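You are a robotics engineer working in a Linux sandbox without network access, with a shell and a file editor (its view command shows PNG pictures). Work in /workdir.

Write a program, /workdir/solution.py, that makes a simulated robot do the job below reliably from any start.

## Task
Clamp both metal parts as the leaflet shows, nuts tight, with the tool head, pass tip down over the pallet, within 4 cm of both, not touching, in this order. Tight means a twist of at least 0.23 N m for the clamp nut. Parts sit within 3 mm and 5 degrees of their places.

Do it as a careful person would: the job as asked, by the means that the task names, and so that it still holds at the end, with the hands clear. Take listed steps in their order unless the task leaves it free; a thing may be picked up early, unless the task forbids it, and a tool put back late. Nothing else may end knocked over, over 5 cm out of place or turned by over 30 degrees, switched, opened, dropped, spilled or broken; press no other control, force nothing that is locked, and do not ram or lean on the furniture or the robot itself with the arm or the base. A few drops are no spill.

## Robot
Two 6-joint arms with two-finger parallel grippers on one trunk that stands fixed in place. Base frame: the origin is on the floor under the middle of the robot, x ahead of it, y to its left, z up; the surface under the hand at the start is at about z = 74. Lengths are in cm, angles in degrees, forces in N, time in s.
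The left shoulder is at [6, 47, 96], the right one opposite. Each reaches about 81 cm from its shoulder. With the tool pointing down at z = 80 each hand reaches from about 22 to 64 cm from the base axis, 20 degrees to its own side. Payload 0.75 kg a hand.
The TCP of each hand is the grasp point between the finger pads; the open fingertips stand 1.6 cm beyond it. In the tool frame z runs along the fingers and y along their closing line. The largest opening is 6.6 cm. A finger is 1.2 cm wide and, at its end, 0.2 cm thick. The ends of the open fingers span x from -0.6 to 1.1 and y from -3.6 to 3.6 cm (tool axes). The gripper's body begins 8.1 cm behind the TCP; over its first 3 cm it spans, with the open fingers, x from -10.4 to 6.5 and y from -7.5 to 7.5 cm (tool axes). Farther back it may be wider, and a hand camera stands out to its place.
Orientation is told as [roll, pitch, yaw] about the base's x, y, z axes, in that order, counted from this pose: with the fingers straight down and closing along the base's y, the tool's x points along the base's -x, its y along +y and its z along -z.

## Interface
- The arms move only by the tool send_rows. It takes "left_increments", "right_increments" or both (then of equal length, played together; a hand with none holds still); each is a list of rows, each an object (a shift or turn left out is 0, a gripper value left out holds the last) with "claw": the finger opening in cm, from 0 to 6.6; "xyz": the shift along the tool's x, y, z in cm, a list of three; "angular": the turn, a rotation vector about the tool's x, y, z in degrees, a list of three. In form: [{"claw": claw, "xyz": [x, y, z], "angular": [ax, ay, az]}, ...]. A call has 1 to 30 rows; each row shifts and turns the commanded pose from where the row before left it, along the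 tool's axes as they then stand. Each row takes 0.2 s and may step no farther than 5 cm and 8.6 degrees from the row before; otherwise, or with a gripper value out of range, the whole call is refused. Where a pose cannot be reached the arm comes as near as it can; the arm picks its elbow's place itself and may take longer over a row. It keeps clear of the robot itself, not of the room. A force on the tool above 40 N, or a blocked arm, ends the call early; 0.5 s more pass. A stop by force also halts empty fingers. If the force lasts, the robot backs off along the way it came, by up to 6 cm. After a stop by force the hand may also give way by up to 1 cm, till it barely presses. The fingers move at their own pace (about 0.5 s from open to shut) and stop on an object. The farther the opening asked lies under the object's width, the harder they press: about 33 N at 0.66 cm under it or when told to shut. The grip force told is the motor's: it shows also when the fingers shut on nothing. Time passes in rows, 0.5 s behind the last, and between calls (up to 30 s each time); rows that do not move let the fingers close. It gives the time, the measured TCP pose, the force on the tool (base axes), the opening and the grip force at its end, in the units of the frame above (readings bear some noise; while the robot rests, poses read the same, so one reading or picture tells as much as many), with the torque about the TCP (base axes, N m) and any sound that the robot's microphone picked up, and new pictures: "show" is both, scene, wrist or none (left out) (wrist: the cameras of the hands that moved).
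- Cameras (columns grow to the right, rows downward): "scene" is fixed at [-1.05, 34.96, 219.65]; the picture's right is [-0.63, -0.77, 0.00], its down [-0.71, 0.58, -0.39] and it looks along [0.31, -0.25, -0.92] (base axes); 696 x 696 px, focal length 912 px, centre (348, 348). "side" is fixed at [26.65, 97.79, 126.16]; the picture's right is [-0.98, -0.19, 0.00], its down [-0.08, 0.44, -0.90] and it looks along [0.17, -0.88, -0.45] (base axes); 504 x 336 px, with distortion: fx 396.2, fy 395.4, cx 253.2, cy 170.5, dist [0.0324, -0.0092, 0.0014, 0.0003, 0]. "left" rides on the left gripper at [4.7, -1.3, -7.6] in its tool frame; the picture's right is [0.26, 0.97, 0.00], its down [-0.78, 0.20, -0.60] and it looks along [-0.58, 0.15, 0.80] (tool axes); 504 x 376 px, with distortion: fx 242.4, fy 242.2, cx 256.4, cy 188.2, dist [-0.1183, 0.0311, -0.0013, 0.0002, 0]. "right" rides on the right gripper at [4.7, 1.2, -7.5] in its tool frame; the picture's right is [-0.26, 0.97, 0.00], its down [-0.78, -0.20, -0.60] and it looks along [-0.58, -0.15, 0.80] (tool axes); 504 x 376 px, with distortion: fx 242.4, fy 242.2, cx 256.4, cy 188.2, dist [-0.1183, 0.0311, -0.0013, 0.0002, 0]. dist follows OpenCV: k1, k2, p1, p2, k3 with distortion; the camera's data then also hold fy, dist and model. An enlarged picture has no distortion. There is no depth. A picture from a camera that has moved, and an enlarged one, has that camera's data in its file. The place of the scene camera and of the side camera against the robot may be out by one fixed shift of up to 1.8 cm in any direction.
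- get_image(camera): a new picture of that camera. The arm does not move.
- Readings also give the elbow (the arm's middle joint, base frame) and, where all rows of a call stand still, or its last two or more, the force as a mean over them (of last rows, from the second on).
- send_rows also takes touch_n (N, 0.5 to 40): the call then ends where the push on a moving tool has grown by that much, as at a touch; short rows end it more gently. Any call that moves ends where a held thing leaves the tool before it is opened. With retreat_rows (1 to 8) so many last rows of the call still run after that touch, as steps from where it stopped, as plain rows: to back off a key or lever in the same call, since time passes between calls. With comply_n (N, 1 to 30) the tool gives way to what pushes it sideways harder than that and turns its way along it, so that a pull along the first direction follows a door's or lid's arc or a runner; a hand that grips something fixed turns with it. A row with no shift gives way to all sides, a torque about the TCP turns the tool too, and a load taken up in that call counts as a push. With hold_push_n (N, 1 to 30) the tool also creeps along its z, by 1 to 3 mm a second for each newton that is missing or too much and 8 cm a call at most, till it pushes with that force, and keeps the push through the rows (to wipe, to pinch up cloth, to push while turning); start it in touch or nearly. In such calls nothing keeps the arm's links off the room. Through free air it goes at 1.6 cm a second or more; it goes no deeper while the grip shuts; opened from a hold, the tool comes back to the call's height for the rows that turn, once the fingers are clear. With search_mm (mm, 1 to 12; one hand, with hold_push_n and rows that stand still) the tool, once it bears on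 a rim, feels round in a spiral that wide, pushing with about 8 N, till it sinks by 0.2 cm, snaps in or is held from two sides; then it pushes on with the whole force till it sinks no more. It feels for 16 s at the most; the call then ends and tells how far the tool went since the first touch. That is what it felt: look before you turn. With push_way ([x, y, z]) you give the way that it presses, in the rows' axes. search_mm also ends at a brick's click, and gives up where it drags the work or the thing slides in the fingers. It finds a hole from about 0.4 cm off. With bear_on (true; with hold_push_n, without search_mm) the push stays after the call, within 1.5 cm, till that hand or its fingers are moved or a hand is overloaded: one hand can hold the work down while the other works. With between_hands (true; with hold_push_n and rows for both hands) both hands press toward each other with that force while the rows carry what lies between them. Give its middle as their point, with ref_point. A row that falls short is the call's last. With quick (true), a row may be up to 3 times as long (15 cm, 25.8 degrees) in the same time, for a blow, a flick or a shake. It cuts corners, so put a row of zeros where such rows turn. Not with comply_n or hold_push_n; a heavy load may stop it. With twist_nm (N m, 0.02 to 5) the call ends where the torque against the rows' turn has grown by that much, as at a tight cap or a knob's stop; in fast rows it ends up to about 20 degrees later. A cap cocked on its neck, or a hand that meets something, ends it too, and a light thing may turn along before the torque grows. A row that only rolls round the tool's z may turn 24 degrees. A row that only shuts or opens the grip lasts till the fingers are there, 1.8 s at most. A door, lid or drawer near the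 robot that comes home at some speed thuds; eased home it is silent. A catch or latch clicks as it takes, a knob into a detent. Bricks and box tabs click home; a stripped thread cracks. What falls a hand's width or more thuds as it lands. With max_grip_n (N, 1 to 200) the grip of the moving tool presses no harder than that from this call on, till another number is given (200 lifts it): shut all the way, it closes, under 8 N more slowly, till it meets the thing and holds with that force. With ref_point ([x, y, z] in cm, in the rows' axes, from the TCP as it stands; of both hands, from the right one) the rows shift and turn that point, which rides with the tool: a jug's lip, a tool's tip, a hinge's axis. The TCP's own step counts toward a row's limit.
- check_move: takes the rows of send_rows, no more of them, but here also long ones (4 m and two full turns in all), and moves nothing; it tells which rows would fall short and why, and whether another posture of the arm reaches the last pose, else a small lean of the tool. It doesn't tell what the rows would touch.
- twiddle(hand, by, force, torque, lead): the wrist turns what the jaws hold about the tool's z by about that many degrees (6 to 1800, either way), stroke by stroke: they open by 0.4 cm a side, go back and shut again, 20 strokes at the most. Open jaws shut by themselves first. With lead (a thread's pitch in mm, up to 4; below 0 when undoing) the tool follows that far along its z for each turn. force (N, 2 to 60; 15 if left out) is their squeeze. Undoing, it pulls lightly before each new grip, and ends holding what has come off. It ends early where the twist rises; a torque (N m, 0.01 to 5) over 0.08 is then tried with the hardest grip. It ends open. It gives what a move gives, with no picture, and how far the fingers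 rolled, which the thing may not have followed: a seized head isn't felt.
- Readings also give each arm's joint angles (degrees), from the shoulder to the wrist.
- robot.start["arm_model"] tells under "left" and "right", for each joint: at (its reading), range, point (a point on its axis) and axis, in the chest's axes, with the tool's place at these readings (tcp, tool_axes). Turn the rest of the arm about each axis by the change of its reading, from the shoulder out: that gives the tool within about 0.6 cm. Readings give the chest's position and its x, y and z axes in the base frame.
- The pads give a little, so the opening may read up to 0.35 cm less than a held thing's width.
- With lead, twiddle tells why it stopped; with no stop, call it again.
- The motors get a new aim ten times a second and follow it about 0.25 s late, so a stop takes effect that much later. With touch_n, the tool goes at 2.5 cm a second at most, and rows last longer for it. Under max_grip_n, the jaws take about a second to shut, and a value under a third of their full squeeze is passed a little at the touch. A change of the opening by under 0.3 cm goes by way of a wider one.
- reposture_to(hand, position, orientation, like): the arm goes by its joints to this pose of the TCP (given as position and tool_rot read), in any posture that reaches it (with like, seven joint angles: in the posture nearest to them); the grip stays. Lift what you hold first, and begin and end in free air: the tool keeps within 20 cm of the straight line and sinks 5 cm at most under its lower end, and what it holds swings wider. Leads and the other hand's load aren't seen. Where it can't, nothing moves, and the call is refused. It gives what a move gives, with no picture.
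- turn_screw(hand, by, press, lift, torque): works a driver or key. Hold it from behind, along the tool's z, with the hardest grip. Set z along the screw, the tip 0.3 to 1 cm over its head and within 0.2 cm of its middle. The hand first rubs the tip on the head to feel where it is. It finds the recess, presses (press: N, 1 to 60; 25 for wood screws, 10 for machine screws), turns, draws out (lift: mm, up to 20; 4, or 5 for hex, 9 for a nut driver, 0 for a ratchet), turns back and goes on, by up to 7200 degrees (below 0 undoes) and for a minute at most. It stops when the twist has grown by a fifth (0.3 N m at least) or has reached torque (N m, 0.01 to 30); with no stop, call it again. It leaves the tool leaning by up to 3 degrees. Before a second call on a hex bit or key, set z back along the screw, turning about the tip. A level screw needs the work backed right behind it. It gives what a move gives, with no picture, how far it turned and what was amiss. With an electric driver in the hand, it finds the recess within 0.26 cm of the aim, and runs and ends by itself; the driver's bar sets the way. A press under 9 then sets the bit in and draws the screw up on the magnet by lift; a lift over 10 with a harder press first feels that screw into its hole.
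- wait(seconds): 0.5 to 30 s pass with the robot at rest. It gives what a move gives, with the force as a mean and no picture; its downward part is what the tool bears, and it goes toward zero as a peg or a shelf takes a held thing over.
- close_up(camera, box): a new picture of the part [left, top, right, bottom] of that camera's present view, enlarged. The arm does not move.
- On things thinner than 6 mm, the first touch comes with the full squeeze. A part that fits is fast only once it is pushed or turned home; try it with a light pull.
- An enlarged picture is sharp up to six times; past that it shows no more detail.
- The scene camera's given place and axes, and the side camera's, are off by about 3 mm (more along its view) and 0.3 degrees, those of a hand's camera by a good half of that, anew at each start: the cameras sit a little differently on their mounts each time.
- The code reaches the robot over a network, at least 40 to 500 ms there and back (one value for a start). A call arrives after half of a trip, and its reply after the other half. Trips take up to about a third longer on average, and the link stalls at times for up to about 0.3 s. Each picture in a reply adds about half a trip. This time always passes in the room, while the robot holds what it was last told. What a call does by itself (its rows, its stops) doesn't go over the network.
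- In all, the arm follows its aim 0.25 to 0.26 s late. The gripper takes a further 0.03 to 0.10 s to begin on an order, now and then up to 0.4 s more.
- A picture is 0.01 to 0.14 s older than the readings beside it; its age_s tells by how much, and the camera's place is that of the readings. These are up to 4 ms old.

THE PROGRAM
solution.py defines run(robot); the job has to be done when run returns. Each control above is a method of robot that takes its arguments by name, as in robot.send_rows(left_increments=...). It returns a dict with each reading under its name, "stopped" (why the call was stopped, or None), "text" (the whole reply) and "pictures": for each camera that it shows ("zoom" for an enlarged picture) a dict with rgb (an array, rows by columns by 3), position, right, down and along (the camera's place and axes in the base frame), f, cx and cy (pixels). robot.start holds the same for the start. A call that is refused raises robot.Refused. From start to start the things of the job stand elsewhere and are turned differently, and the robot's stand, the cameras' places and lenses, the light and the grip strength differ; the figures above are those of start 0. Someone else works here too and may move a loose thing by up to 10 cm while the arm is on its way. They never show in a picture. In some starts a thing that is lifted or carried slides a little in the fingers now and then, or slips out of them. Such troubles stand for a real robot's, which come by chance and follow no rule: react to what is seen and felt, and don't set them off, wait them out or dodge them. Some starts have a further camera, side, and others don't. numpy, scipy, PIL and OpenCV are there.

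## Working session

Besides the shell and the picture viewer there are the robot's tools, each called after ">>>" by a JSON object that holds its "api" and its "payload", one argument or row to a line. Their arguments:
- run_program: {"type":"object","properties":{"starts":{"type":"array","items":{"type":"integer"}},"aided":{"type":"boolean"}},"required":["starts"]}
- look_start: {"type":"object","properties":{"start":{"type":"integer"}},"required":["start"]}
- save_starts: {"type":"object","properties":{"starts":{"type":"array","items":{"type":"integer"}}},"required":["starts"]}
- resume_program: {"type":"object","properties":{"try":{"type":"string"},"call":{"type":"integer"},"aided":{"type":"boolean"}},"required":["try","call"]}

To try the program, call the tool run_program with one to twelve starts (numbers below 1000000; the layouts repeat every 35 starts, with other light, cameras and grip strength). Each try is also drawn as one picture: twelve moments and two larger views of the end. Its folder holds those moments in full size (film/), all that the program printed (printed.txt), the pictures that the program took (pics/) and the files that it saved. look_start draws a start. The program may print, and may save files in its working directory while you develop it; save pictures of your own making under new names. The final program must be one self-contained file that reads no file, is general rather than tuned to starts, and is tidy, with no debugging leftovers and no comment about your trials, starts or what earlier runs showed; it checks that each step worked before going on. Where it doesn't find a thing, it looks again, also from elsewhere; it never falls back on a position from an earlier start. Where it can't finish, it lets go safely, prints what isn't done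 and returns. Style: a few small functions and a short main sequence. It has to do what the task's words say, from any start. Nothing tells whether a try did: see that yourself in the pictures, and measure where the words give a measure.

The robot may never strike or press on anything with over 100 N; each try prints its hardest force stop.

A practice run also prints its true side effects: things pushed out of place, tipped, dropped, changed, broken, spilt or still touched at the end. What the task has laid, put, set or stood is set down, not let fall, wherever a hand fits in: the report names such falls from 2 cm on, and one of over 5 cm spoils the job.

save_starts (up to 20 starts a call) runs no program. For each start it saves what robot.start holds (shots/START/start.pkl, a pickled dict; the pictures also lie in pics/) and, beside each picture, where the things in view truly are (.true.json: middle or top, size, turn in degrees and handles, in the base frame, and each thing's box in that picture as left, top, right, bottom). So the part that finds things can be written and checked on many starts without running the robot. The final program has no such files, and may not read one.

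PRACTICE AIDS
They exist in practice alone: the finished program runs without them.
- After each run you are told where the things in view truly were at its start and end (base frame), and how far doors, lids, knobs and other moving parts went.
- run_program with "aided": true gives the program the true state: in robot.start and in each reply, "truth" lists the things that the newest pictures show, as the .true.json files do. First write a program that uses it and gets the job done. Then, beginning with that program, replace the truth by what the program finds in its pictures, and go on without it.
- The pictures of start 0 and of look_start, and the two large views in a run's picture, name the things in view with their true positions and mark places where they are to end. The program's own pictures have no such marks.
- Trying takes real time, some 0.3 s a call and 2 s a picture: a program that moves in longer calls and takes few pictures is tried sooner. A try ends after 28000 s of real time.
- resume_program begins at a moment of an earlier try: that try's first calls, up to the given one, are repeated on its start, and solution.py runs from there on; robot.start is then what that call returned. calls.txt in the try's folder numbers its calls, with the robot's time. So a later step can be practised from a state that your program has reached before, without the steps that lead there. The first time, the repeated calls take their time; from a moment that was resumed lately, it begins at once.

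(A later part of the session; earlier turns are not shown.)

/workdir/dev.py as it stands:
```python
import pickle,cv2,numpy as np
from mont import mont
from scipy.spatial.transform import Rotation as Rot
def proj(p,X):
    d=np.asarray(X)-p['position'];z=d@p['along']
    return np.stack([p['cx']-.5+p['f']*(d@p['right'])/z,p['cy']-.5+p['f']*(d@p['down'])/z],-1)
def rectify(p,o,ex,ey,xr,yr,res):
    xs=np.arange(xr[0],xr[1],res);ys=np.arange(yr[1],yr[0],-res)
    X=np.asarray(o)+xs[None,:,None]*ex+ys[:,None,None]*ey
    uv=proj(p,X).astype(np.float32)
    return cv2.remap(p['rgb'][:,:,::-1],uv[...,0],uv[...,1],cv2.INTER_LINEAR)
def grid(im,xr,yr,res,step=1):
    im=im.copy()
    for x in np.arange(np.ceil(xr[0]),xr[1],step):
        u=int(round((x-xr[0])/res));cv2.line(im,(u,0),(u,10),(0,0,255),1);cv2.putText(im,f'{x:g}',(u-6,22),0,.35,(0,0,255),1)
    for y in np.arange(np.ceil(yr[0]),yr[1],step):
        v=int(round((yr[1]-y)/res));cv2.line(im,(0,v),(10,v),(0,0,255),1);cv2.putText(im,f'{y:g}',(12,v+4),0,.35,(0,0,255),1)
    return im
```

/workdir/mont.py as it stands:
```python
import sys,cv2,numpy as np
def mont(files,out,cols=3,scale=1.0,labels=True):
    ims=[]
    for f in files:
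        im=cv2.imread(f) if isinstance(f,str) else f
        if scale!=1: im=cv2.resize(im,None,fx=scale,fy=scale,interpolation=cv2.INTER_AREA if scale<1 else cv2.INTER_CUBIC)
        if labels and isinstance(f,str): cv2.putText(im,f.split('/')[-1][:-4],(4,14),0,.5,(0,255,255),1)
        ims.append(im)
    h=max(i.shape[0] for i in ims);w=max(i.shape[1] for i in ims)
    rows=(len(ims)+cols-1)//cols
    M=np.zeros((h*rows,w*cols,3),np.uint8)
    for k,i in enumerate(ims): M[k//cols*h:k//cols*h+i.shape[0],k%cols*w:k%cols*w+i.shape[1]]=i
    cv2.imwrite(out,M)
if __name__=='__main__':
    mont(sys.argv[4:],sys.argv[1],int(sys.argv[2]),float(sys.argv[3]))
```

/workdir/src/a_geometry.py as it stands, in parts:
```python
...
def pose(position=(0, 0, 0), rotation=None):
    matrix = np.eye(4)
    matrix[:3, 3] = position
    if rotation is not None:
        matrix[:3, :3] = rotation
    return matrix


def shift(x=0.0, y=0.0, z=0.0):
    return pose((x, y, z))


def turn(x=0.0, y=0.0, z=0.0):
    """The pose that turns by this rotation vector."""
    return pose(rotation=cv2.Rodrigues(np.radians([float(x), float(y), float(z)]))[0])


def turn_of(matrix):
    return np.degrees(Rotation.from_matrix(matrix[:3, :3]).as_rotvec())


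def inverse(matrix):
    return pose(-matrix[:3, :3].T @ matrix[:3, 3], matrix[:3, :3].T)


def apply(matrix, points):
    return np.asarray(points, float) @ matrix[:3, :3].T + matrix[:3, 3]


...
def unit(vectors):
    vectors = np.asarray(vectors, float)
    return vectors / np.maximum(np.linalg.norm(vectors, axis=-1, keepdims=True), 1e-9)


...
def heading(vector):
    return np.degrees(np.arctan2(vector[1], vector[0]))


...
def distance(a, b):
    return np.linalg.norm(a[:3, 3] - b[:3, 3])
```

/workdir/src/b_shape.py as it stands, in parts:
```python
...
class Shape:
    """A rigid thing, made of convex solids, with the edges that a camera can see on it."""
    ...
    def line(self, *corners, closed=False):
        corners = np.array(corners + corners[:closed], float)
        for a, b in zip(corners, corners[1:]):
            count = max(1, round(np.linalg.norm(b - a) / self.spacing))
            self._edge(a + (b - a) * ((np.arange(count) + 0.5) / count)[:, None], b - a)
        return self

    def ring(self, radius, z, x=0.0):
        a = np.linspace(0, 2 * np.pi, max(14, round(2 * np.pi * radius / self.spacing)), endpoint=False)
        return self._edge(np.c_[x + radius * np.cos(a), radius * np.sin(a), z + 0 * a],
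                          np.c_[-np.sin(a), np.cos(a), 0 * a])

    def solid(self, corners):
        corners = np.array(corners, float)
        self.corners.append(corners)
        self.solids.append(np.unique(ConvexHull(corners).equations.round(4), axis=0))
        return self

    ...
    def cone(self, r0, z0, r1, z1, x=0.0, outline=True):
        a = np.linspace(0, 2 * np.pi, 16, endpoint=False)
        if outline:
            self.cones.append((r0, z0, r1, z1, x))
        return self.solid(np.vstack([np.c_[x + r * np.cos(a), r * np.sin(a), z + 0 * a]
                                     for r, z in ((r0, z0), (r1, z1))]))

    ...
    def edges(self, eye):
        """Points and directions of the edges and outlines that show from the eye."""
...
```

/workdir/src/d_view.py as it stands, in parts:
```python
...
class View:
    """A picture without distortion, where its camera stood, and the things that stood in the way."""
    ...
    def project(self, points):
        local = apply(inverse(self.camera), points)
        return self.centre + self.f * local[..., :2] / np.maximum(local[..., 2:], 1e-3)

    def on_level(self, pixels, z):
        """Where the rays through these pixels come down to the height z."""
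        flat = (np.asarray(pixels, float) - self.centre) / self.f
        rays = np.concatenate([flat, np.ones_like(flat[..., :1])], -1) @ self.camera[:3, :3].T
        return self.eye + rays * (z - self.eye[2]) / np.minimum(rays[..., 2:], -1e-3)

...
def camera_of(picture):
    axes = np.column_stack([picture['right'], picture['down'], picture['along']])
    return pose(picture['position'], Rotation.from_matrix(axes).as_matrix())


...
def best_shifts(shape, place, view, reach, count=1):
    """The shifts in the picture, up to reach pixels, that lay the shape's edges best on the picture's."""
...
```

View /workdir/view/a.png

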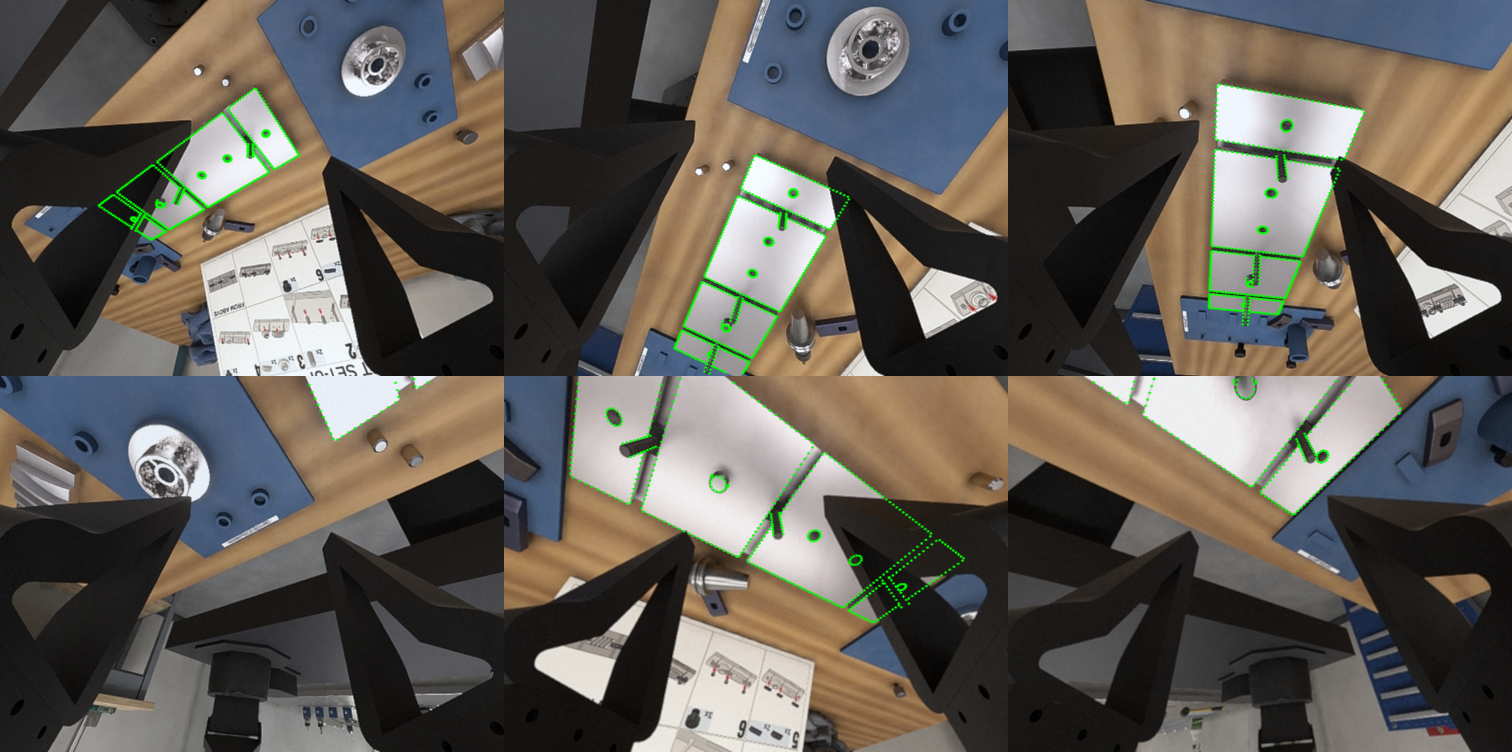

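```bash
cd /workdir
cat >> dev.py <<'E'
import glob as _g
def load(*names):
    import builtins,sys
    g=sys._getframe(1).f_globals
    for f in sorted(_g.glob('/workdir/src/[a-y]_*.py')):
        if not names or f.split('/')[-1][0] in names: exec(compile(open(f).read(),f,'exec'),g)
def draw(v,items,k=1,col=(0,255,0),im=None,r=8):
    if im is None: im=cv2.resize(v.rgb[:,:,::-1],None,fx=k,fy=k,interpolation=cv2.INTER_CUBIC)
    for sh,pl in items:
        for p in v.edges(sh,pl)[1]: cv2.circle(im,tuple(int(round(c)) for c in ((p+.5)*k-.5)*16),r,col,-1,cv2.LINE_AA,4)
    return im
E
cat > /tmp/a.py <<'E'
from dev import *
load()
def pallet(H=2.8):
    s=Shape(.5)
    for x0,x1 in ((-19.2,-14.22),(-13.18,1.58),(2.62,13.18),(14.22,19.2)):
        s.box((x0,x1),(-6.5,6.5),(0,H)).line((x0,-6.5,H),(x1,-6.5,H),(x1,6.5,H),(x0,6.5,H),closed=True)
    for x,r in((-16.7,.55),(16.7,.55),(-8.8,.65),(-2.8,.65)): s.ring(r,H,x)
    return s
P=pallet()
ims=[]
def prof(p,cam,o,ez,xr,zr,res):
    q=dict(p);q['position']=cam[:3,3];q['right'],q['down'],q['along']=cam[:3,:3].T
    ex=unit(np.cross(o-cam[:3,3],ez))
    im=rectify(q,o,ex,ez,xr,zr,res);im=(255*(im/255)**.7).astype(np.uint8)
    for z in np.arange(np.ceil(zr[0]),zr[1],.5): im[int(round((zr[1]-z)/res))%len(im),::6]=(0,0,255) if z%1==0 else (255,0,0)
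    for x in np.arange(np.ceil(xr[0]),xr[1],.5): im[::6,int(round((x-xr[0])/res))%im.shape[1]]=(0,0,255) if x%1==0 else (255,0,0)
    return grid(im,xr,zr,res)
Z=pickle.load(open(f'runs/004_start10/zoom.pkl','rb'))
PP=[(t,p) for n,t,p in Z if 'pallet' in n];t=PP[0][0];T=pose([*t['centre'][:2],74])@turn(z=t['yaw'])
vs=[View(p,camera_of(p)) for t,p in PP]
sc,d=best_shifts(P,T,vs[1],90)[0];dep=np.linalg.norm(T[:3,3]-vs[1].eye)
T1=pose(vs[1].camera[:3,:2]@d*dep/vs[1].f)@T
f=fit(P,T1,vs,[2,2,2,.5,.5,1],reaches=(30,20,15,10,8,6,4,3,2,2));print(f.support,f.place[:3,3]-T[:3,3],turn_of(f.place@inverse(T)))
cam=pose(T[:3,3]-f.place[:3,3])@vs[0].camera
ims.append(prof(PP[2][1],cam,apply(T,[-13.7,0,2.8]),UP,(-1.5,1.5),(-1,5.5),.0125))
ims.append(prof(PP[0][1],cam,apply(T,[7.9,0,2.8]),UP,(-1.5,1.5),(-1,5.5),.0125))
ims.append(prof(PP[2][1],cam,apply(T,[-19.2,-6.5,2.8]),UP,(-1.5,1.5),(-4,2.5),.0125))
ims=[np.hstack(ims)]
r=[]
for k,i,w in(('dowel',0,1.2),('heel',0,1.6),('nut',0,2)):
    t,p=[(t,p) for n,t,p in Z if k in n][i];r.append(prof(p,cam,np.array([*t['centre'][:2],t['foot_top_z'][0]]),UP,(-w,w),(-1,5.5),.0125))
ims.append(np.hstack(r))
t,p=[(t,p) for n,t,p in Z if 'hub' in n][0];ims.append(prof(p,cam,np.array([*t['centre'][:2],t['foot_top_z'][0]]),UP,(-4.7,4.7),(-1,5.5),.0125))
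Z=pickle.load(open(f'runs/004_start14/zoom.pkl','rb'))
PP=[(t,p) for n,t,p in Z if 'pallet' in n];t=PP[0][0];T=pose([*t['centre'][:2],74])@turn(z=t['yaw'])
vs=[View(p,camera_of(p)) for t,p in PP]
sc,d=best_shifts(P,T,vs[1],90)[0];dep=np.linalg.norm(T[:3,3]-vs[1].eye)
T1=pose(vs[1].camera[:3,:2]@d*dep/vs[1].f)@T
f=fit(P,T1,vs,[2,2,2,.5,.5,1],reaches=(30,20,15,10,8,6,4,3,2,2));print(f.support,f.place[:3,3]-T[:3,3],turn_of(f.place@inverse(T)))
cam=pose(T[:3,3]-f.place[:3,3])@vs[0].camera
t,p=[(t,p) for n,t,p in Z if 'tool' in n][0];print(t)
best=None
# axis from the picture: tip and taper end
q=dict(p);q['position']=cam[:3,3]
v=View(p,cam)
ez=unit(np.array([np.cos(np.radians(t['yaw']+90-17))*0-1,0,0]))
for yaw in [t['yaw']]:
    pass
g=p['rgb'].astype(float);gold=(g[...,0]>150)&(g[...,2]<.35*g[...,0])
uv=np.argwhere(gold)[:,::-1].mean(0);tip=v.on_level(uv,77.8);ax=unit((tip-t['centre'])*[1,1,0]);print(heading(ax))
ez=-(ax*np.sin(np.radians(79))+UP*np.cos(np.radians(79)))
im=prof(p,cam,np.array(t['centre']),ez,(-3,3),(-7.8,7.8),.02)
ims.append(cv2.rotate(im,cv2.ROTATE_90_CLOCKWISE))
mont(ims,'view/a.png',2)
E
python3 - < /tmp/a.py
```

```text
0.7224864181981332 [-0.38709852 -0.02166475  1.11326801] [ 0.00951539 -0.32181247 -0.31555138]
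0.780973245681791 [-0.05742883 -0.36788917  0.93028714] [-0.14731868 -1.30632037 -0.04328335]
{'name': 'tool head', 'centre': [50.8, -14.0, 76.8], 'size': [4.6, 4.6, 14.5], 'yaw': 113.0, 'tilt': 79, 'foot_top_z': [72.8, 80.8]}
29.72952036425796
```

View /workdir/view/a.png

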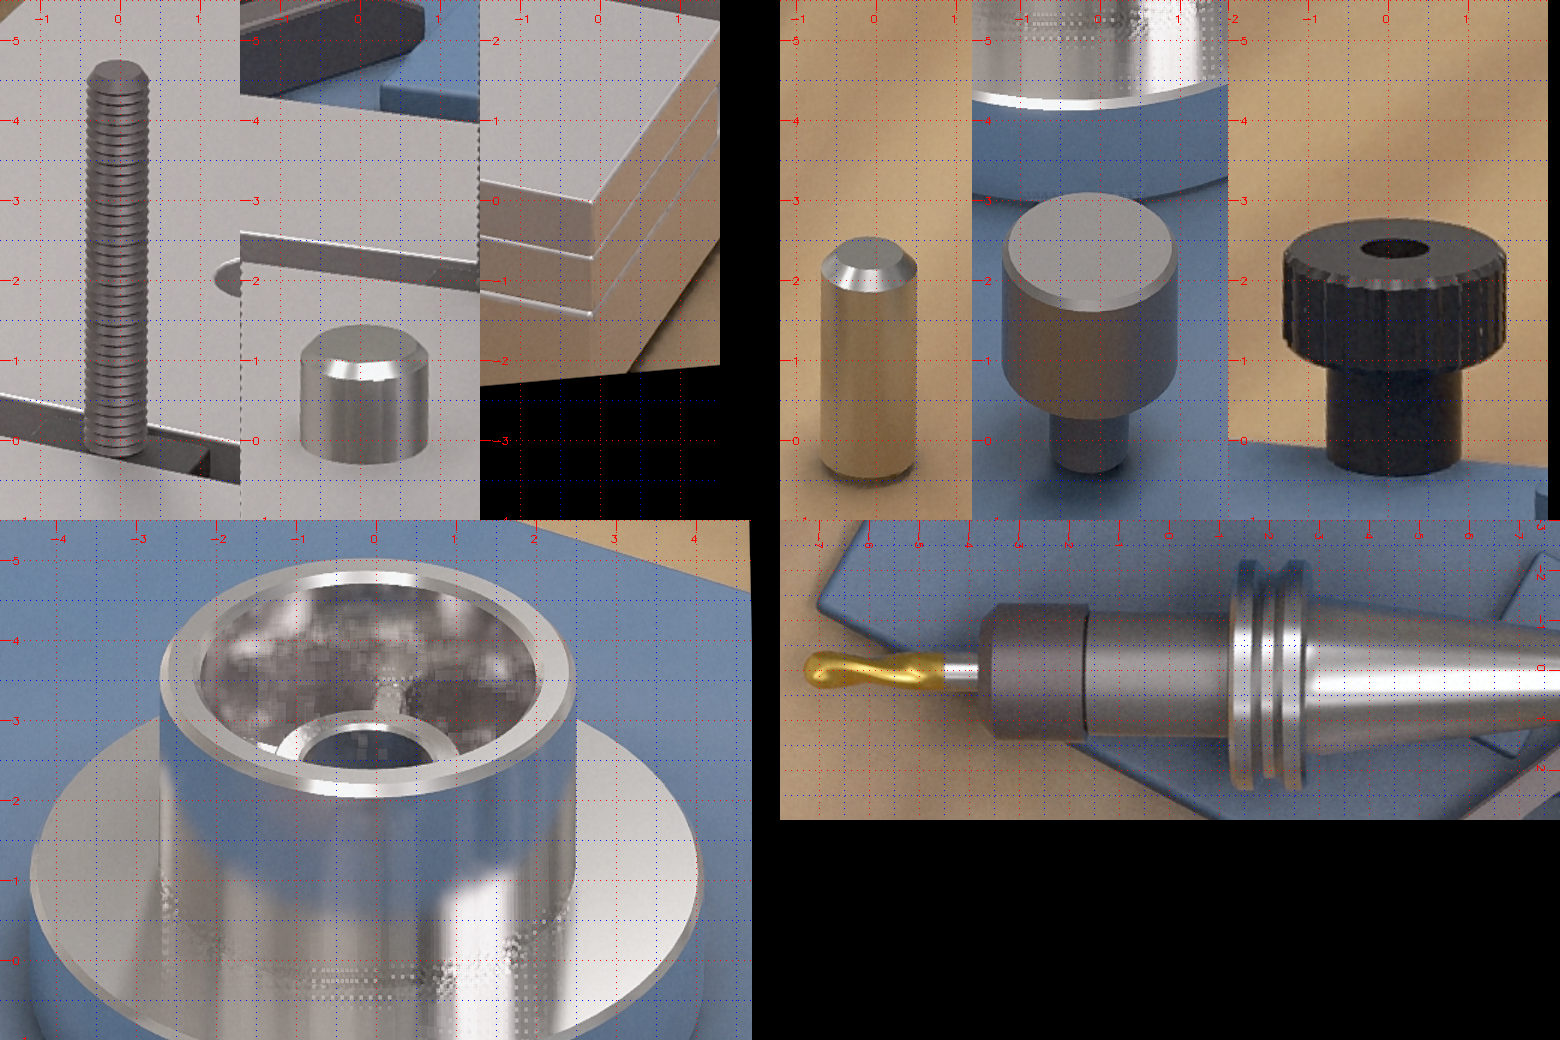

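```bash
cd /workdir; cat > src/c_models.py <<'E'


# ---------------------------------------------------------------- the things of the job

DECK, STUD_TOP, LEDGE = 3.0, 7.6, 1.4
STUDS, PIN_HOLES, POST_HOLES, HUB_PIN, INSERT_MIDDLE = (-13.7, 2.1, 13.7), (-8.8, -2.8), (-16.7, 16.7), 7.9, -5.8


def pallet_shape():
    shape = Shape(0.4)
    ends = [-19.2, *(x + side for x in STUDS for side in (-0.52, 0.52)), 19.2]
    for x0, x1 in zip(ends[::2], ends[1::2]):
        shape.box((x0, x1), (-6.5, 6.5), (0, DECK))
        shape.line((x0, -6.5, DECK), (x1, -6.5, DECK), (x1, 6.5, DECK), (x0, 6.5, DECK), closed=True)
    shape.spacing = 0.2
    for x in PIN_HOLES + POST_HOLES:
        shape.ring(0.65 if x in PIN_HOLES else 0.55, DECK, x)
    for x in STUDS:
        shape.cone(0.39, DECK, 0.39, STUD_TOP - 0.15, x).ring(0.3, STUD_TOP, x)
    return shape.cone(0.8, DECK, 0.8, DECK + 1.05, HUB_PIN).ring(0.65, DECK + 1.2, HUB_PIN)


def pin_shape():
    shape = Shape(0.12).cone(0.6, 0.18, 0.6, 2.42).ring(0.6, 0.18).ring(0.6, 2.42).ring(0.42, 0).ring(0.42, 2.6)
    return shape.cone(0.42, 0, 0.6, 0.18, outline=False).cone(0.6, 2.42, 0.42, 2.6, outline=False)


def post_shape():
    shape = Shape(0.15).cone(1.1, 1.2, 1.1, 2.52).ring(1.1, 1.2).ring(1.1, 2.52).ring(1.02, 2.6)
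    return shape.cone(0.5, 0.15, 0.5, 1.2).ring(0.5, 0.15).ring(0.35, 0).cone(0.35, 0, 0.5, 0.15, outline=False)


def nut_shape():
    shape = Shape(0.15).cone(1.39, 1.4, 1.39, 2.55).ring(1.37, 1.45).ring(1.37, 2.55).ring(0.43, 2.6)
    return shape.cone(0.85, 0, 0.85, 1.4).ring(0.85, 0.03).ring(0.45, 0)


def hub_shape():
    shape = Shape(0.3).cone(4.2, 0, 4.2, 1.34).ring(4.2, 0).ring(4.17, 1.37)
    return shape.cone(2.6, LEDGE, 2.6, 3.7).ring(2.6, 3.7).ring(2.5, 3.8).ring(2.1, 3.8)


def insert_shape():
    shape = Shape(0.3).box((-6.3, 6.3), (-2.7, 2.7), (0, LEDGE))
    arc = [(y, 2.5 - 0.8 * (y / 2.7) ** 2) for y in np.linspace(-2.7, 2.7, 7)]
    shape.solid([(x, y, z) for x in (-4.5, 4.5) for y, z in arc + [(-2.7, LEDGE), (2.7, LEDGE)]])
    shape.solid([(x, y * side, z) for x in (-4.0, 4.0) for side in (-1, 1) for y, z in ((2.5, 2), (2, 3.2), (0.7, 3.7))])
    shape.line((-6.3, -2.7, 0), (6.3, -2.7, 0), (6.3, 2.7, 0), (-6.3, 2.7, 0), closed=True)
    for s in (-1, 1):
        shape.line((4.5 * s, -2.7, LEDGE), (6.3 * s, -2.7, LEDGE), (6.3 * s, 2.7, LEDGE), (4.5 * s, 2.7, LEDGE))
        shape.line(*((4.5 * s, y, z) for y, z in arc)).line((-4.5, 2.7 * s, 1.7), (4.5, 2.7 * s, 1.7))
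        for y in (-2.7, 2.7):
            shape.line((6.3 * s, y, 0), (6.3 * s, y, LEDGE))
    return shape


def strap_shape(tail):
    """A strap with its slot at the origin and its nose along x; the short one has a nose at both ends."""
    back = [(-tail, 1.2)] if tail > 3 else [(-1.6, 1.2), (-tail, 0.55)]
    side = [(-tail, 0), (2.9, 0), (2.9, 0.55), (1.6, 1.2)] + back
    shape = Shape(0.2).solid([(x, y, z) for x, z in side for y in (-1.2, 1.2)])
    for y in (-1.2, 1.2):
        shape.line(*((x, y, z) for x, z in side), closed=True)
    for x, z in side:
        shape.line((x, -1.2, z), (x, 1.2, z))
    quarter = [(0.66, 0.17), (0.57, 0.39), (0.35, 0.48)]
    half = quarter + [(-x, y) for x, y in quarter[::-1]]
    for z in (0, 1.2):
        shape.line(*((x * s, y * s, z) for s in (1, -1) for x, y in half), closed=True)
    return shape


def tool_shape():
    """The tool head with its tip at the origin."""
    shape = Shape(0.25).cone(0.38, 0.1, 0.4, 3.5).cone(1.4, 3.8, 1.4, 5.5).cone(1.25, 5.5, 1.25, 8.2)
    shape.cone(2.3, 8.2, 2.3, 9.7).cone(1.59, 9.7, 0.89, 14.5)
    return shape.ring(1.4, 3.8).ring(1.4, 5.5).ring(2.3, 8.25).ring(2.3, 9.65).ring(0.89, 14.5)
E
cat > /tmp/a.py <<'E'
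from dev import *
load()
S={'dowel':(pin_shape(),(0,0,1.3),2),'heel':(post_shape(),(0,0,1.3),2),'nut':(nut_shape(),(0,0,1.3),2.2),'long':(strap_shape(4.1),(-.6,0,.6),4),'short':(strap_shape(2.9),(0,0,.6),3.5),'tread':(insert_shape(),(0,0,1.9),7),'hub':(hub_shape(),(0,0,1.9),5),'tool':(tool_shape(),(0,0,7.25),8)}
P=pallet_shape();ims={}
for s in (10,14,16):
    Z=pickle.load(open(f'runs/004_start{s}/zoom.pkl','rb'))
    PP=[(t,p) for n,t,p in Z if 'pallet' in n];t=PP[0][0];T=pose([*t['centre'][:2],74])@turn(z=t['yaw'])
    vs=[View(p,camera_of(p)) for t,p in PP]
    sc,d=best_shifts(P,T,vs[1],90)[0];dep=np.linalg.norm(T[:3,3]-vs[1].eye)
    T1=pose(vs[1].camera[:3,:2]@d*dep/vs[1].f)@T
    f=fit(P,T1,vs,[2,2,2,.3,.3,1],reaches=(30,20,15,10,8,6,4,3,2,2))
    cam=pose(T[:3,3]-f.place[:3,3])@vs[0].camera
    for k,(sh,c,half) in S.items():
        t,p=min([(t,p) for n,t,p in Z if k in n],key=lambda a:a[0]['tilt']);v=View(p,cam)
        c0=[]
        if k=='tool':
            for y in range(0,360,6):
                T=pose(t['centre'])@turn(z=y)@turn(y=t['tilt'])@pose(-np.array(c))
                b=best_shifts(sh,T,v,16)
                if b:c0.append((b[0][0],T))
            T=max(c0,key=lambda a:a[0])[1]
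        else: T=pose(t['centre'])@turn(z=t['yaw'])@pose(-np.array(c))
        b=best_shifts(sh,T,v,30)
        if not b: continue
        T=pose(v.camera[:3,:2]@b[0][1]*np.linalg.norm(T[:3,3]-v.eye)/v.f)@T
        f=fit(sh,T,[v],[.5,.5,.5,*([3,3,3] if t['tilt'] else [.3,.3,1])],reaches=(12,10,8,6,4,3,2,2))
        print(s,k,round(f.support,2),(apply(f.place,c)-t['centre']).round(2),end='; ')
        u=v.project(apply(f.place,c));r=half*v.f/np.linalg.norm(T[:3,3]-v.eye);n=190
        im=cv2.warpAffine(v.rgb[:,:,::-1],np.array([[n/r,0,n-u[0]*n/r],[0,n/r,n-u[1]*n/r]]),(2*n,2*n),flags=cv2.INTER_CUBIC)
        for q in v.edges(sh,f.place)[1]: cv2.circle(im,tuple(int(x) for x in ((q-u)*n/r+n)*16),12,(0,255,0),-1,cv2.LINE_AA,4)
        ims[s,k]=im
mont([ims[k] for k in [(16,'dowel'),(16,'heel'),(16,'nut'),(14,'hub'),(14,'long'),(10,'long'),(16,'short'),(16,'hub'),(14,'tread'),(10,'tread'),(14,'tool'),(16,'tool')]],'view/a.png',4)
E
python3 - < /tmp/a.py
```

```text
10 dowel 0.77 [ 0.17 -0.2  -0.17]; 10 heel 0.79 [0.12 0.01 0.04]; 10 nut 0.72 [-0.09  0.09  0.01]; 10 long 0.61 [ 0.25 -0.73 -0.16]; 10 short 0.53 [ 0.04 -0.32 -0.04]; 10 tread 0.45 [ 0.1  -0.09  0.03]; 10 hub 0.43 [ 0.29 -0.34 -0.14]; 10 tool 0.67 [ 0.13 -0.26 -0.04]; 14 dowel 0.84 [ 0.1  -0.14  0.29]; 14 heel 0.88 [ 0.05 -0.1  -0.02]; 14 nut 0.78 [-0.14 -0.05  0.57]; 14 long 0.65 [-0.16  0.04 -0.58]; 14 short 0.6 [-0.15 -0.17 -0.39]; 14 tread 0.62 [ 0.14  0.02 -0.5 ]; 14 hub 0.63 [ 0.19  0.   -0.38]; 14 tool 0.58 [-0.13  0.06  0.45]; 16 dowel 0.78 [ 0.06 -0.12  0.04]; 16 heel 0.8 [ 0.18 -0.05 -0.01]; 16 nut 0.6 [-0.4  -0.18  0.21]; 16 long 0.64 [ 0.11  0.6  -0.53]; 16 short 0.51 [ 0.22  0.34 -0.37]; 16 tread 0.4 [ 0.22  0.44 -0.14]; 16 hub 0.53 [-0.04 -0.38  0.24]; 16 tool 0.6 [-0.21  0.01 -0.  ]; 
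```

View /workdir/view/a.png

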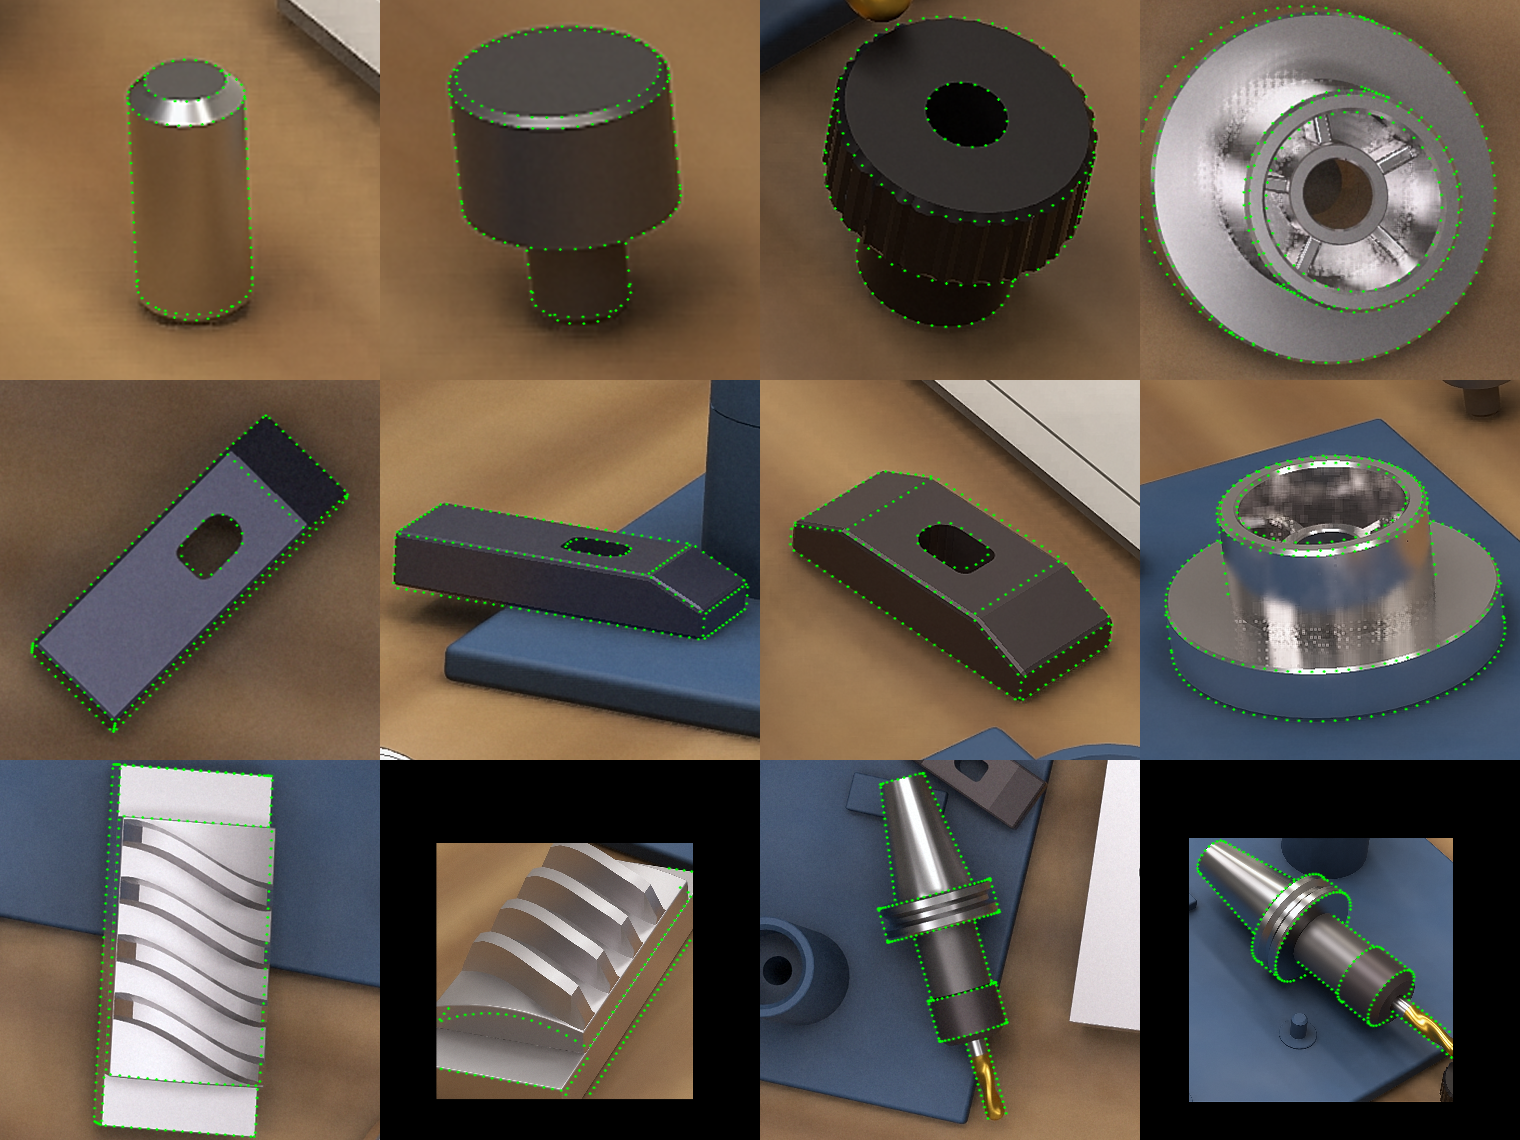

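```bash
cd /workdir
cat > build.py <<'E'
import sys,glob
parts=[open(f).read() for f in sorted(glob.glob('/workdir/src/[a-y]_*.py'))]
for f in sys.argv[1:]: parts.append('\n\n'+open(f).read())
open('/workdir/solution.py','w').write(''.join(parts))
compile(''.join(parts),'solution.py','exec')
print(sum(p.count('\n') for p in parts),'lines')
E
cat > src/e_arm.py <<'E'


# ---------------------------------------------------------------- arms

UPPER_ARM, FOREARM, WRIST, CRANK = 30.59, 30.0, 19.97, 11.3
FLANGE = turn(y=90)
LIMITS = np.array([[-170, 170], [-100, 67], [28, 170], [-100, 100], [12, 122], [-170, 170]])


def frames(shoulder, joints):
    """Poses of the elbow, the wrist and the tool. The joints: waist, shoulder, elbow, roll, pitch, twist."""
    waist, lift, bend, roll, pitch, twist = joints
    upper = pose(shoulder) @ turn(z=waist) @ turn(y=lift + CRANK - 90)
    elbow = upper @ shift(x=UPPER_ARM) @ turn(y=bend - CRANK)
    wrist = elbow @ shift(x=FOREARM) @ turn(x=roll) @ turn(y=pitch)
    return elbow, wrist, wrist @ shift(x=WRIST) @ turn(x=twist) @ FLANGE


def joints_for(shoulder, tool):
    """The joint angles that put the tool at this pose; beyond its reach the elbow is straight."""
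    arm = tool[:3, 3] - WRIST * tool[:3, 2] - shoulder
    span = np.linalg.norm(arm)
    slope = np.degrees(np.arcsin(arm[2] / span))
    upper, fore = (np.degrees(np.arccos(min(1, (a * a + span * span - b * b) / (2 * a * span))))
                   for a, b in ((UPPER_ARM, FOREARM), (FOREARM, UPPER_ARM)))
    wrist = inverse(turn(z=heading(arm)) @ turn(y=fore - slope)) @ tool @ FLANGE.T
    roll, pitch, twist = np.degrees([np.arctan2(wrist[1, 0], -wrist[2, 0]), np.arccos(np.clip(wrist[0, 0], -1, 1)),
                                     np.arctan2(wrist[0, 1], wrist[0, 2])])
    return np.array([heading(arm), 90 - CRANK - slope - upper, upper + fore + CRANK, roll, pitch, twist])


def read_pose(reply, side):
    rotation = Rotation.from_euler('xyz', reply[side + '_tool_rot'], degrees=True).as_matrix()
    return pose(reply[side + '_position'], rotation @ np.diag([-1.0, 1.0, -1.0]))
E
mkdir -p exp; cat > exp/fric.py <<'E'
import pickle
class A:
    def __init__(s,r,h):
        s.r=r;s.h=h;s.S=np.array([6,47 if h=='left' else -47,96.]);s.read=s.aim=read_pose(r.start,h)
    def send(s,poses,claw=None,**k):
        rows=[];cur=s.aim
        for p in poses:
            d=inverse(cur)@p;rows.append({'xyz':d[:3,3].tolist(),'angular':turn_of(d).tolist()});cur=p
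        if claw is not None: rows[0]['claw']=claw
        s.o=s.r.send_rows(**{s.h+'_increments':rows},**k);s.read=read_pose(s.o,s.h);s.aim=cur
        if s.o['stopped']: print(s.o['stopped']);s.aim=s.read
        return s.o
    def go(s,T,hold=0,**k):
        q0,q1=joints_for(s.S,s.aim),joints_for(s.S,T)
        n=1
        while 1:
            ps=[frames(s.S,q0+(q1-q0)*i/n)[2] for i in range(n+1)]
            if all(distance(a,b)<4.5 and np.linalg.norm(turn_of(inverse(a)@b))<8 for a,b in zip(ps,ps[1:])):break
            n+=1
        ps=ps[1:]+[ps[-1]]*hold
        for i in range(0,len(ps),30): s.send(ps[i:i+30],**k)
        return q0,q1,joints_for(s.S,s.read)
def stance(a,p,lean=0,tw=0):
    return pose(p)@turn(z=heading(np.array(p)-a.S))@turn(y=180-lean)@turn(z=tw)
def run(robot):
    L=A(robot,'left');R=A(robot,'right');rng=np.random.default_rng(0);log=[];pics=[]
    print(joints_for(L.S,L.read).round(1),robot.start['left_joint angles'],joints_for(R.S,R.read).round(1),robot.start['right_joint angles'])
    R.go(stance(R,[32,-50,105]))
    sc=robot.start['pictures']['scene'];p=np.array([33.,15,100])
    d=unit(sc['position']-p)
    for ax in (1,0):
      for claw in (6.6,2):
        z=unit(-UP+d*d[2]);o=np.cross(d,z)
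        cands=[pose(p,np.c_[o*s,d*s,z] if ax==1 else np.c_[d*s,-o*s,z]) for s in(1,-1)]
        T=min(cands,key=lambda T:abs(joints_for(L.S,T)[5]))
        L.go(T,hold=4,claw=claw)
        for off,half in((3,8),(12,19)):
            c=apply(T,[0,0,-off])-sc['position'];zz=c@sc['along'];u=sc['cx']+sc['f']*c@sc['right']/zz;v=sc['cy']+sc['f']*c@sc['down']/zz;r=half*sc['f']/zz
            b=np.clip([u-r,v-r,u+r,v+r],0,696).astype(int).tolist()
            if b[2]-b[0]>20 and b[3]-b[1]>20: pics.append((ax,claw,off,L.read,robot.close_up(camera='scene',box=b)['pictures']['zoom']))
    own=[]
    for a,sg in((L,1),(R,-1)):
        a.go(stance(a,[38,14*sg,88],0,-45*sg))
        for claw in (6.6,4,2.4,1.2,0):
            a.send([a.aim]*5,claw=claw)
            for b in ([0,0,504,376],[130,40,382,228]): own.append((a.h,a.o,robot.close_up(camera=a.h,box=b)['pictures']['zoom']))
        a.send([a.aim]*2,claw=6.6)
        for p,lean in (([40,12*sg,90],0),([32,30*sg,90],0),([45,8*sg,92],25)):
            T=stance(a,p,lean);a.go(T);qc=joints_for(a.S,T)
            for i in range(8):
                q=qc+rng.choice([-1,1],6)*rng.uniform(.3,2.2,6)
                before=joints_for(a.S,a.read)
                log.append((a.h,before,*a.go(frames(a.S,q)[2],hold=i%2*2),i%2))
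        a.go(stance(a,[32,50*sg,105]))
    pickle.dump((pics,own,log),open('d.pkl','wb'))
E
python3 build.py exp/fric.py
```

```text
471 lines
```

>>> {"api": "run_program", "payload": {
  "starts": [13,2,0]
}}

```text
start 13: the program ran to its end; ended at 124 s after 103 calls; force stops 0; side effects: none; picture: runs/005_start13/film.png
truly, at the start (base frame, cm): pallet middle [49.4, -0.9, 77.8], turned -94.0 degrees; dowel pin middle [55.0, 36.9, 76.1], turned 115.0 degrees; dowel pin middle [49.3, 41.9, 76.1], turned 53.0 degrees; tread insert middle [44.3, 31.6, 76.7], turned -96.0 degrees; hub blank middle [57.7, 26.4, 76.7], turned 14.0 degrees; heel post middle [33.7, 38.8, 76.1], turned 59.0 degrees; heel post middle [64.7, 42.0, 75.3], turned -15.0 degrees; long strap middle [35.8, -19.1, 75.0], turned -79.0 degrees; long strap middle [45.0, -35.0, 75.5], turned -116.0 degrees; short strap middle [62.4, -16.9, 74.6], turned -85.0 degrees; clamp nut middle [36.3, -29.0, 76.1], turned 140.0 degrees; clamp nut middle [68.0, -25.8, 75.3], turned -163.0 degrees; clamp nut middle [59.7, -40.6, 76.1], turned -47.0 degrees; tool head middle [54.8, -33.5, 77.1], turned -89.0 degrees; workpiece board middle [46.5, 32.9, 75.0], turned -96.0 degrees; clamp board middle [49.6, -32.2, 77.3], turned -91.0 degrees
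truly, at the end (base frame, cm): pallet middle [49.4, -0.9, 77.8], turned -94.0 degrees; dowel pin middle [55.0, 36.9, 76.1], turned 115.0 degrees; dowel pin middle [49.3, 41.9, 76.1], turned 53.0 degrees; tread insert middle [44.3, 31.6, 76.7], turned -96.0 degrees; hub blank middle [57.7, 26.4, 76.7], turned 14.0 degrees; heel post middle [33.7, 38.8, 76.1], turned 59.0 degrees; heel post middle [64.7, 42.0, 75.3], turned -15.0 degrees; long strap middle [35.8, -19.1, 75.0], turned -79.0 degrees; long strap middle [45.0, -35.0, 75.5], turned -116.0 degrees; short strap middle [62.4, -16.9, 74.6], turned -85.0 degrees; clamp nut middle [36.3, -29.0, 76.1], turned 140.0 degrees; clamp nut middle [68.0, -25.8, 75.3], turned -163.0 degrees; clamp nut middle [59.7, -40.6, 76.1], turned -47.0 degrees; tool head middle [54.8, -33.5, 77.1], turned -89.0 degrees; workpiece board middle [46.5, 32.9, 75.0], turned -96.0 degrees; clamp board middle [49.6, -32.2, 77.3], turned -91.0 degrees
[-42.8  15.7  80.1   0.1  84.9 -42.8] [42.8, 15.8, 0.0, 79.9, -0.1, 85.0, 42.7] [49.8  4.9 83.3  0.2 92.3 49.7] [49.8, 5.0, 0.0, 83.3, 0.2, 92.4, 49.7]

start 2: the program ran to its end; ended at 118 s after 103 calls; force stops 0; side effects: none; picture: runs/005_start2/film.png
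truly, at the start (base frame, cm): pallet middle [34.0, 9.5, 77.8], turned 91.0 degrees; dowel pin middle [42.0, 41.3, 76.1], turned -121.0 degrees; dowel pin middle [54.8, 25.5, 75.3], turned -115.0 degrees; tread insert middle [56.5, 55.0, 76.3], turned 87.0 degrees; hub blank middle [40.9, 60.4, 75.9], turned 39.0 degrees; heel post middle [47.3, 44.1, 76.1], turned 159.0 degrees; heel post middle [31.0, 39.4, 76.1], turned -9.0 degrees; long strap middle [59.6, -19.8, 74.6], turned -20.0 degrees; long strap middle [28.7, -34.6, 75.1], turned 112.0 degrees; short strap middle [47.2, -4.0, 74.6], turned -34.0 degrees; clamp nut middle [38.8, -25.5, 76.1], turned 12.0 degrees; clamp nut middle [43.3, -18.3, 76.1], turned -87.0 degrees; clamp nut middle [35.4, -36.2, 75.3], turned -68.0 degrees; tool head middle [36.6, -42.5, 76.1], turned 131.0 degrees; clamp board middle [38.5, -22.5, 77.3], turned -90.0 degrees; leaflet middle [68.0, 13.3, 87.3], turned -92.0 degrees
truly, at the end (base frame, cm): pallet middle [34.0, 9.5, 77.8], turned 91.0 degrees; dowel pin middle [42.0, 41.3, 76.1], turned -121.0 degrees; dowel pin middle [54.8, 25.5, 75.3], turned -115.0 degrees; tread insert middle [56.5, 55.0, 76.3], turned 87.0 degrees; hub blank middle [40.9, 60.4, 75.9], turned 39.0 degrees; heel post middle [47.3, 44.1, 76.1], turned 159.0 degrees; heel post middle [31.0, 39.4, 76.1], turned -9.0 degrees; long strap middle [59.6, -19.8, 74.6], turned -20.0 degrees; long strap middle [28.7, -34.6, 75.1], turned 112.0 degrees; short strap middle [47.2, -4.0, 74.6], turned -34.0 degrees; clamp nut middle [38.8, -25.5, 76.1], turned 12.0 degrees; clamp nut middle [43.3, -18.3, 76.1], turned -87.0 degrees; clamp nut middle [35.4, -36.2, 75.3], turned -68.0 degrees; tool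 head middle [36.6, -42.5, 76.1], turned 131.0 degrees; workpiece board middle [38.5, 42.5, 75.0], turned -90.0 degrees; clamp board middle [38.5, -22.5, 77.3], turned -90.0 degrees
[-43.9  21.2  79.5   0.   80.  -43.8] [43.9, 21.3, 0.0, 79.4, 0.0, 80.0, 43.8] [52.4 19.8 76.8  0.1 84.1 52.4] [52.4, 19.9, 0.0, 76.7, 0.1, 84.2, 52.4]

start 0: the program ran to its end; ended at 107 s after 103 calls; force stops 0; side effects: none; picture: runs/005_start0/film.png
truly, at the start (base frame, cm): pallet middle [43.5, 5.0, 77.8], turned -90.0 degrees; dowel pin middle [42.0, 32.4, 76.1], turned 99.0 degrees; dowel pin middle [28.7, 4.3, 75.3], turned 13.0 degrees; tread insert middle [43.0, 45.6, 76.7], turned -100.0 degrees; hub blank middle [51.5, 35.2, 76.7], turned -95.0 degrees; heel post middle [55.5, 21.9, 75.3], turned 8.0 degrees; heel post middle [66.1, 32.7, 75.3], turned 14.0 degrees; long strap middle [33.6, 6.2, 74.6], turned -80.0 degrees; long strap middle [47.1, -44.3, 74.6], turned 80.0 degrees; short strap middle [31.4, -46.0, 74.6], turned 124.0 degrees; clamp nut middle [30.3, -23.1, 76.1], turned -21.0 degrees; clamp nut middle [50.6, -21.4, 76.1], turned -64.0 degrees; clamp nut middle [35.2, -17.9, 76.1], turned -130.0 degrees; tool head middle [68.9, -34.4, 76.1], turned -148.0 degrees; clamp board middle [43.5, -27.5, 77.3], turned -90.0 degrees; workpiece board middle [43.4, 39.9, 75.0], turned -95.0 degrees
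truly, at the end (base frame, cm): pallet middle [43.5, 5.0, 77.8], turned -90.0 degrees; dowel pin middle [42.0, 32.4, 76.1], turned 99.0 degrees; dowel pin middle [28.7, 4.3, 75.3], turned 13.0 degrees; tread insert middle [43.0, 45.6, 76.7], turned -100.0 degrees; hub blank middle [51.5, 35.2, 76.7], turned -95.0 degrees; heel post middle [55.5, 21.9, 75.3], turned 8.0 degrees; heel post middle [66.1, 32.7, 75.3], turned 14.0 degrees; long strap middle [33.6, 6.2, 74.6], turned -80.0 degrees; long strap middle [47.1, -44.3, 74.6], turned 80.0 degrees; short strap middle [31.4, -46.0, 74.6], turned 124.0 degrees; clamp nut middle [30.3, -23.1, 76.1], turned -21.0 degrees; clamp nut middle [50.6, -21.4, 76.1], turned -64.0 degrees; clamp nut middle [35.2, -17.9, 76.1], turned -130.0 degrees; tool head middle [68.9, -34.4, 76.1], turned -148.0 degrees; clamp board middle [43.5, -27.5, 77.3], turned -90.0 degrees
[-51.3  14.1  80.5   0.1  86.1 -51.3] [51.3, 14.2, 0.0, 80.4, 0.0, 86.2, 51.3] [41.3 10.6 84.4  0.1 85.8 41.3] [41.3, 10.7, 0.0, 84.3, 0.1, 85.8, 41.3]
```

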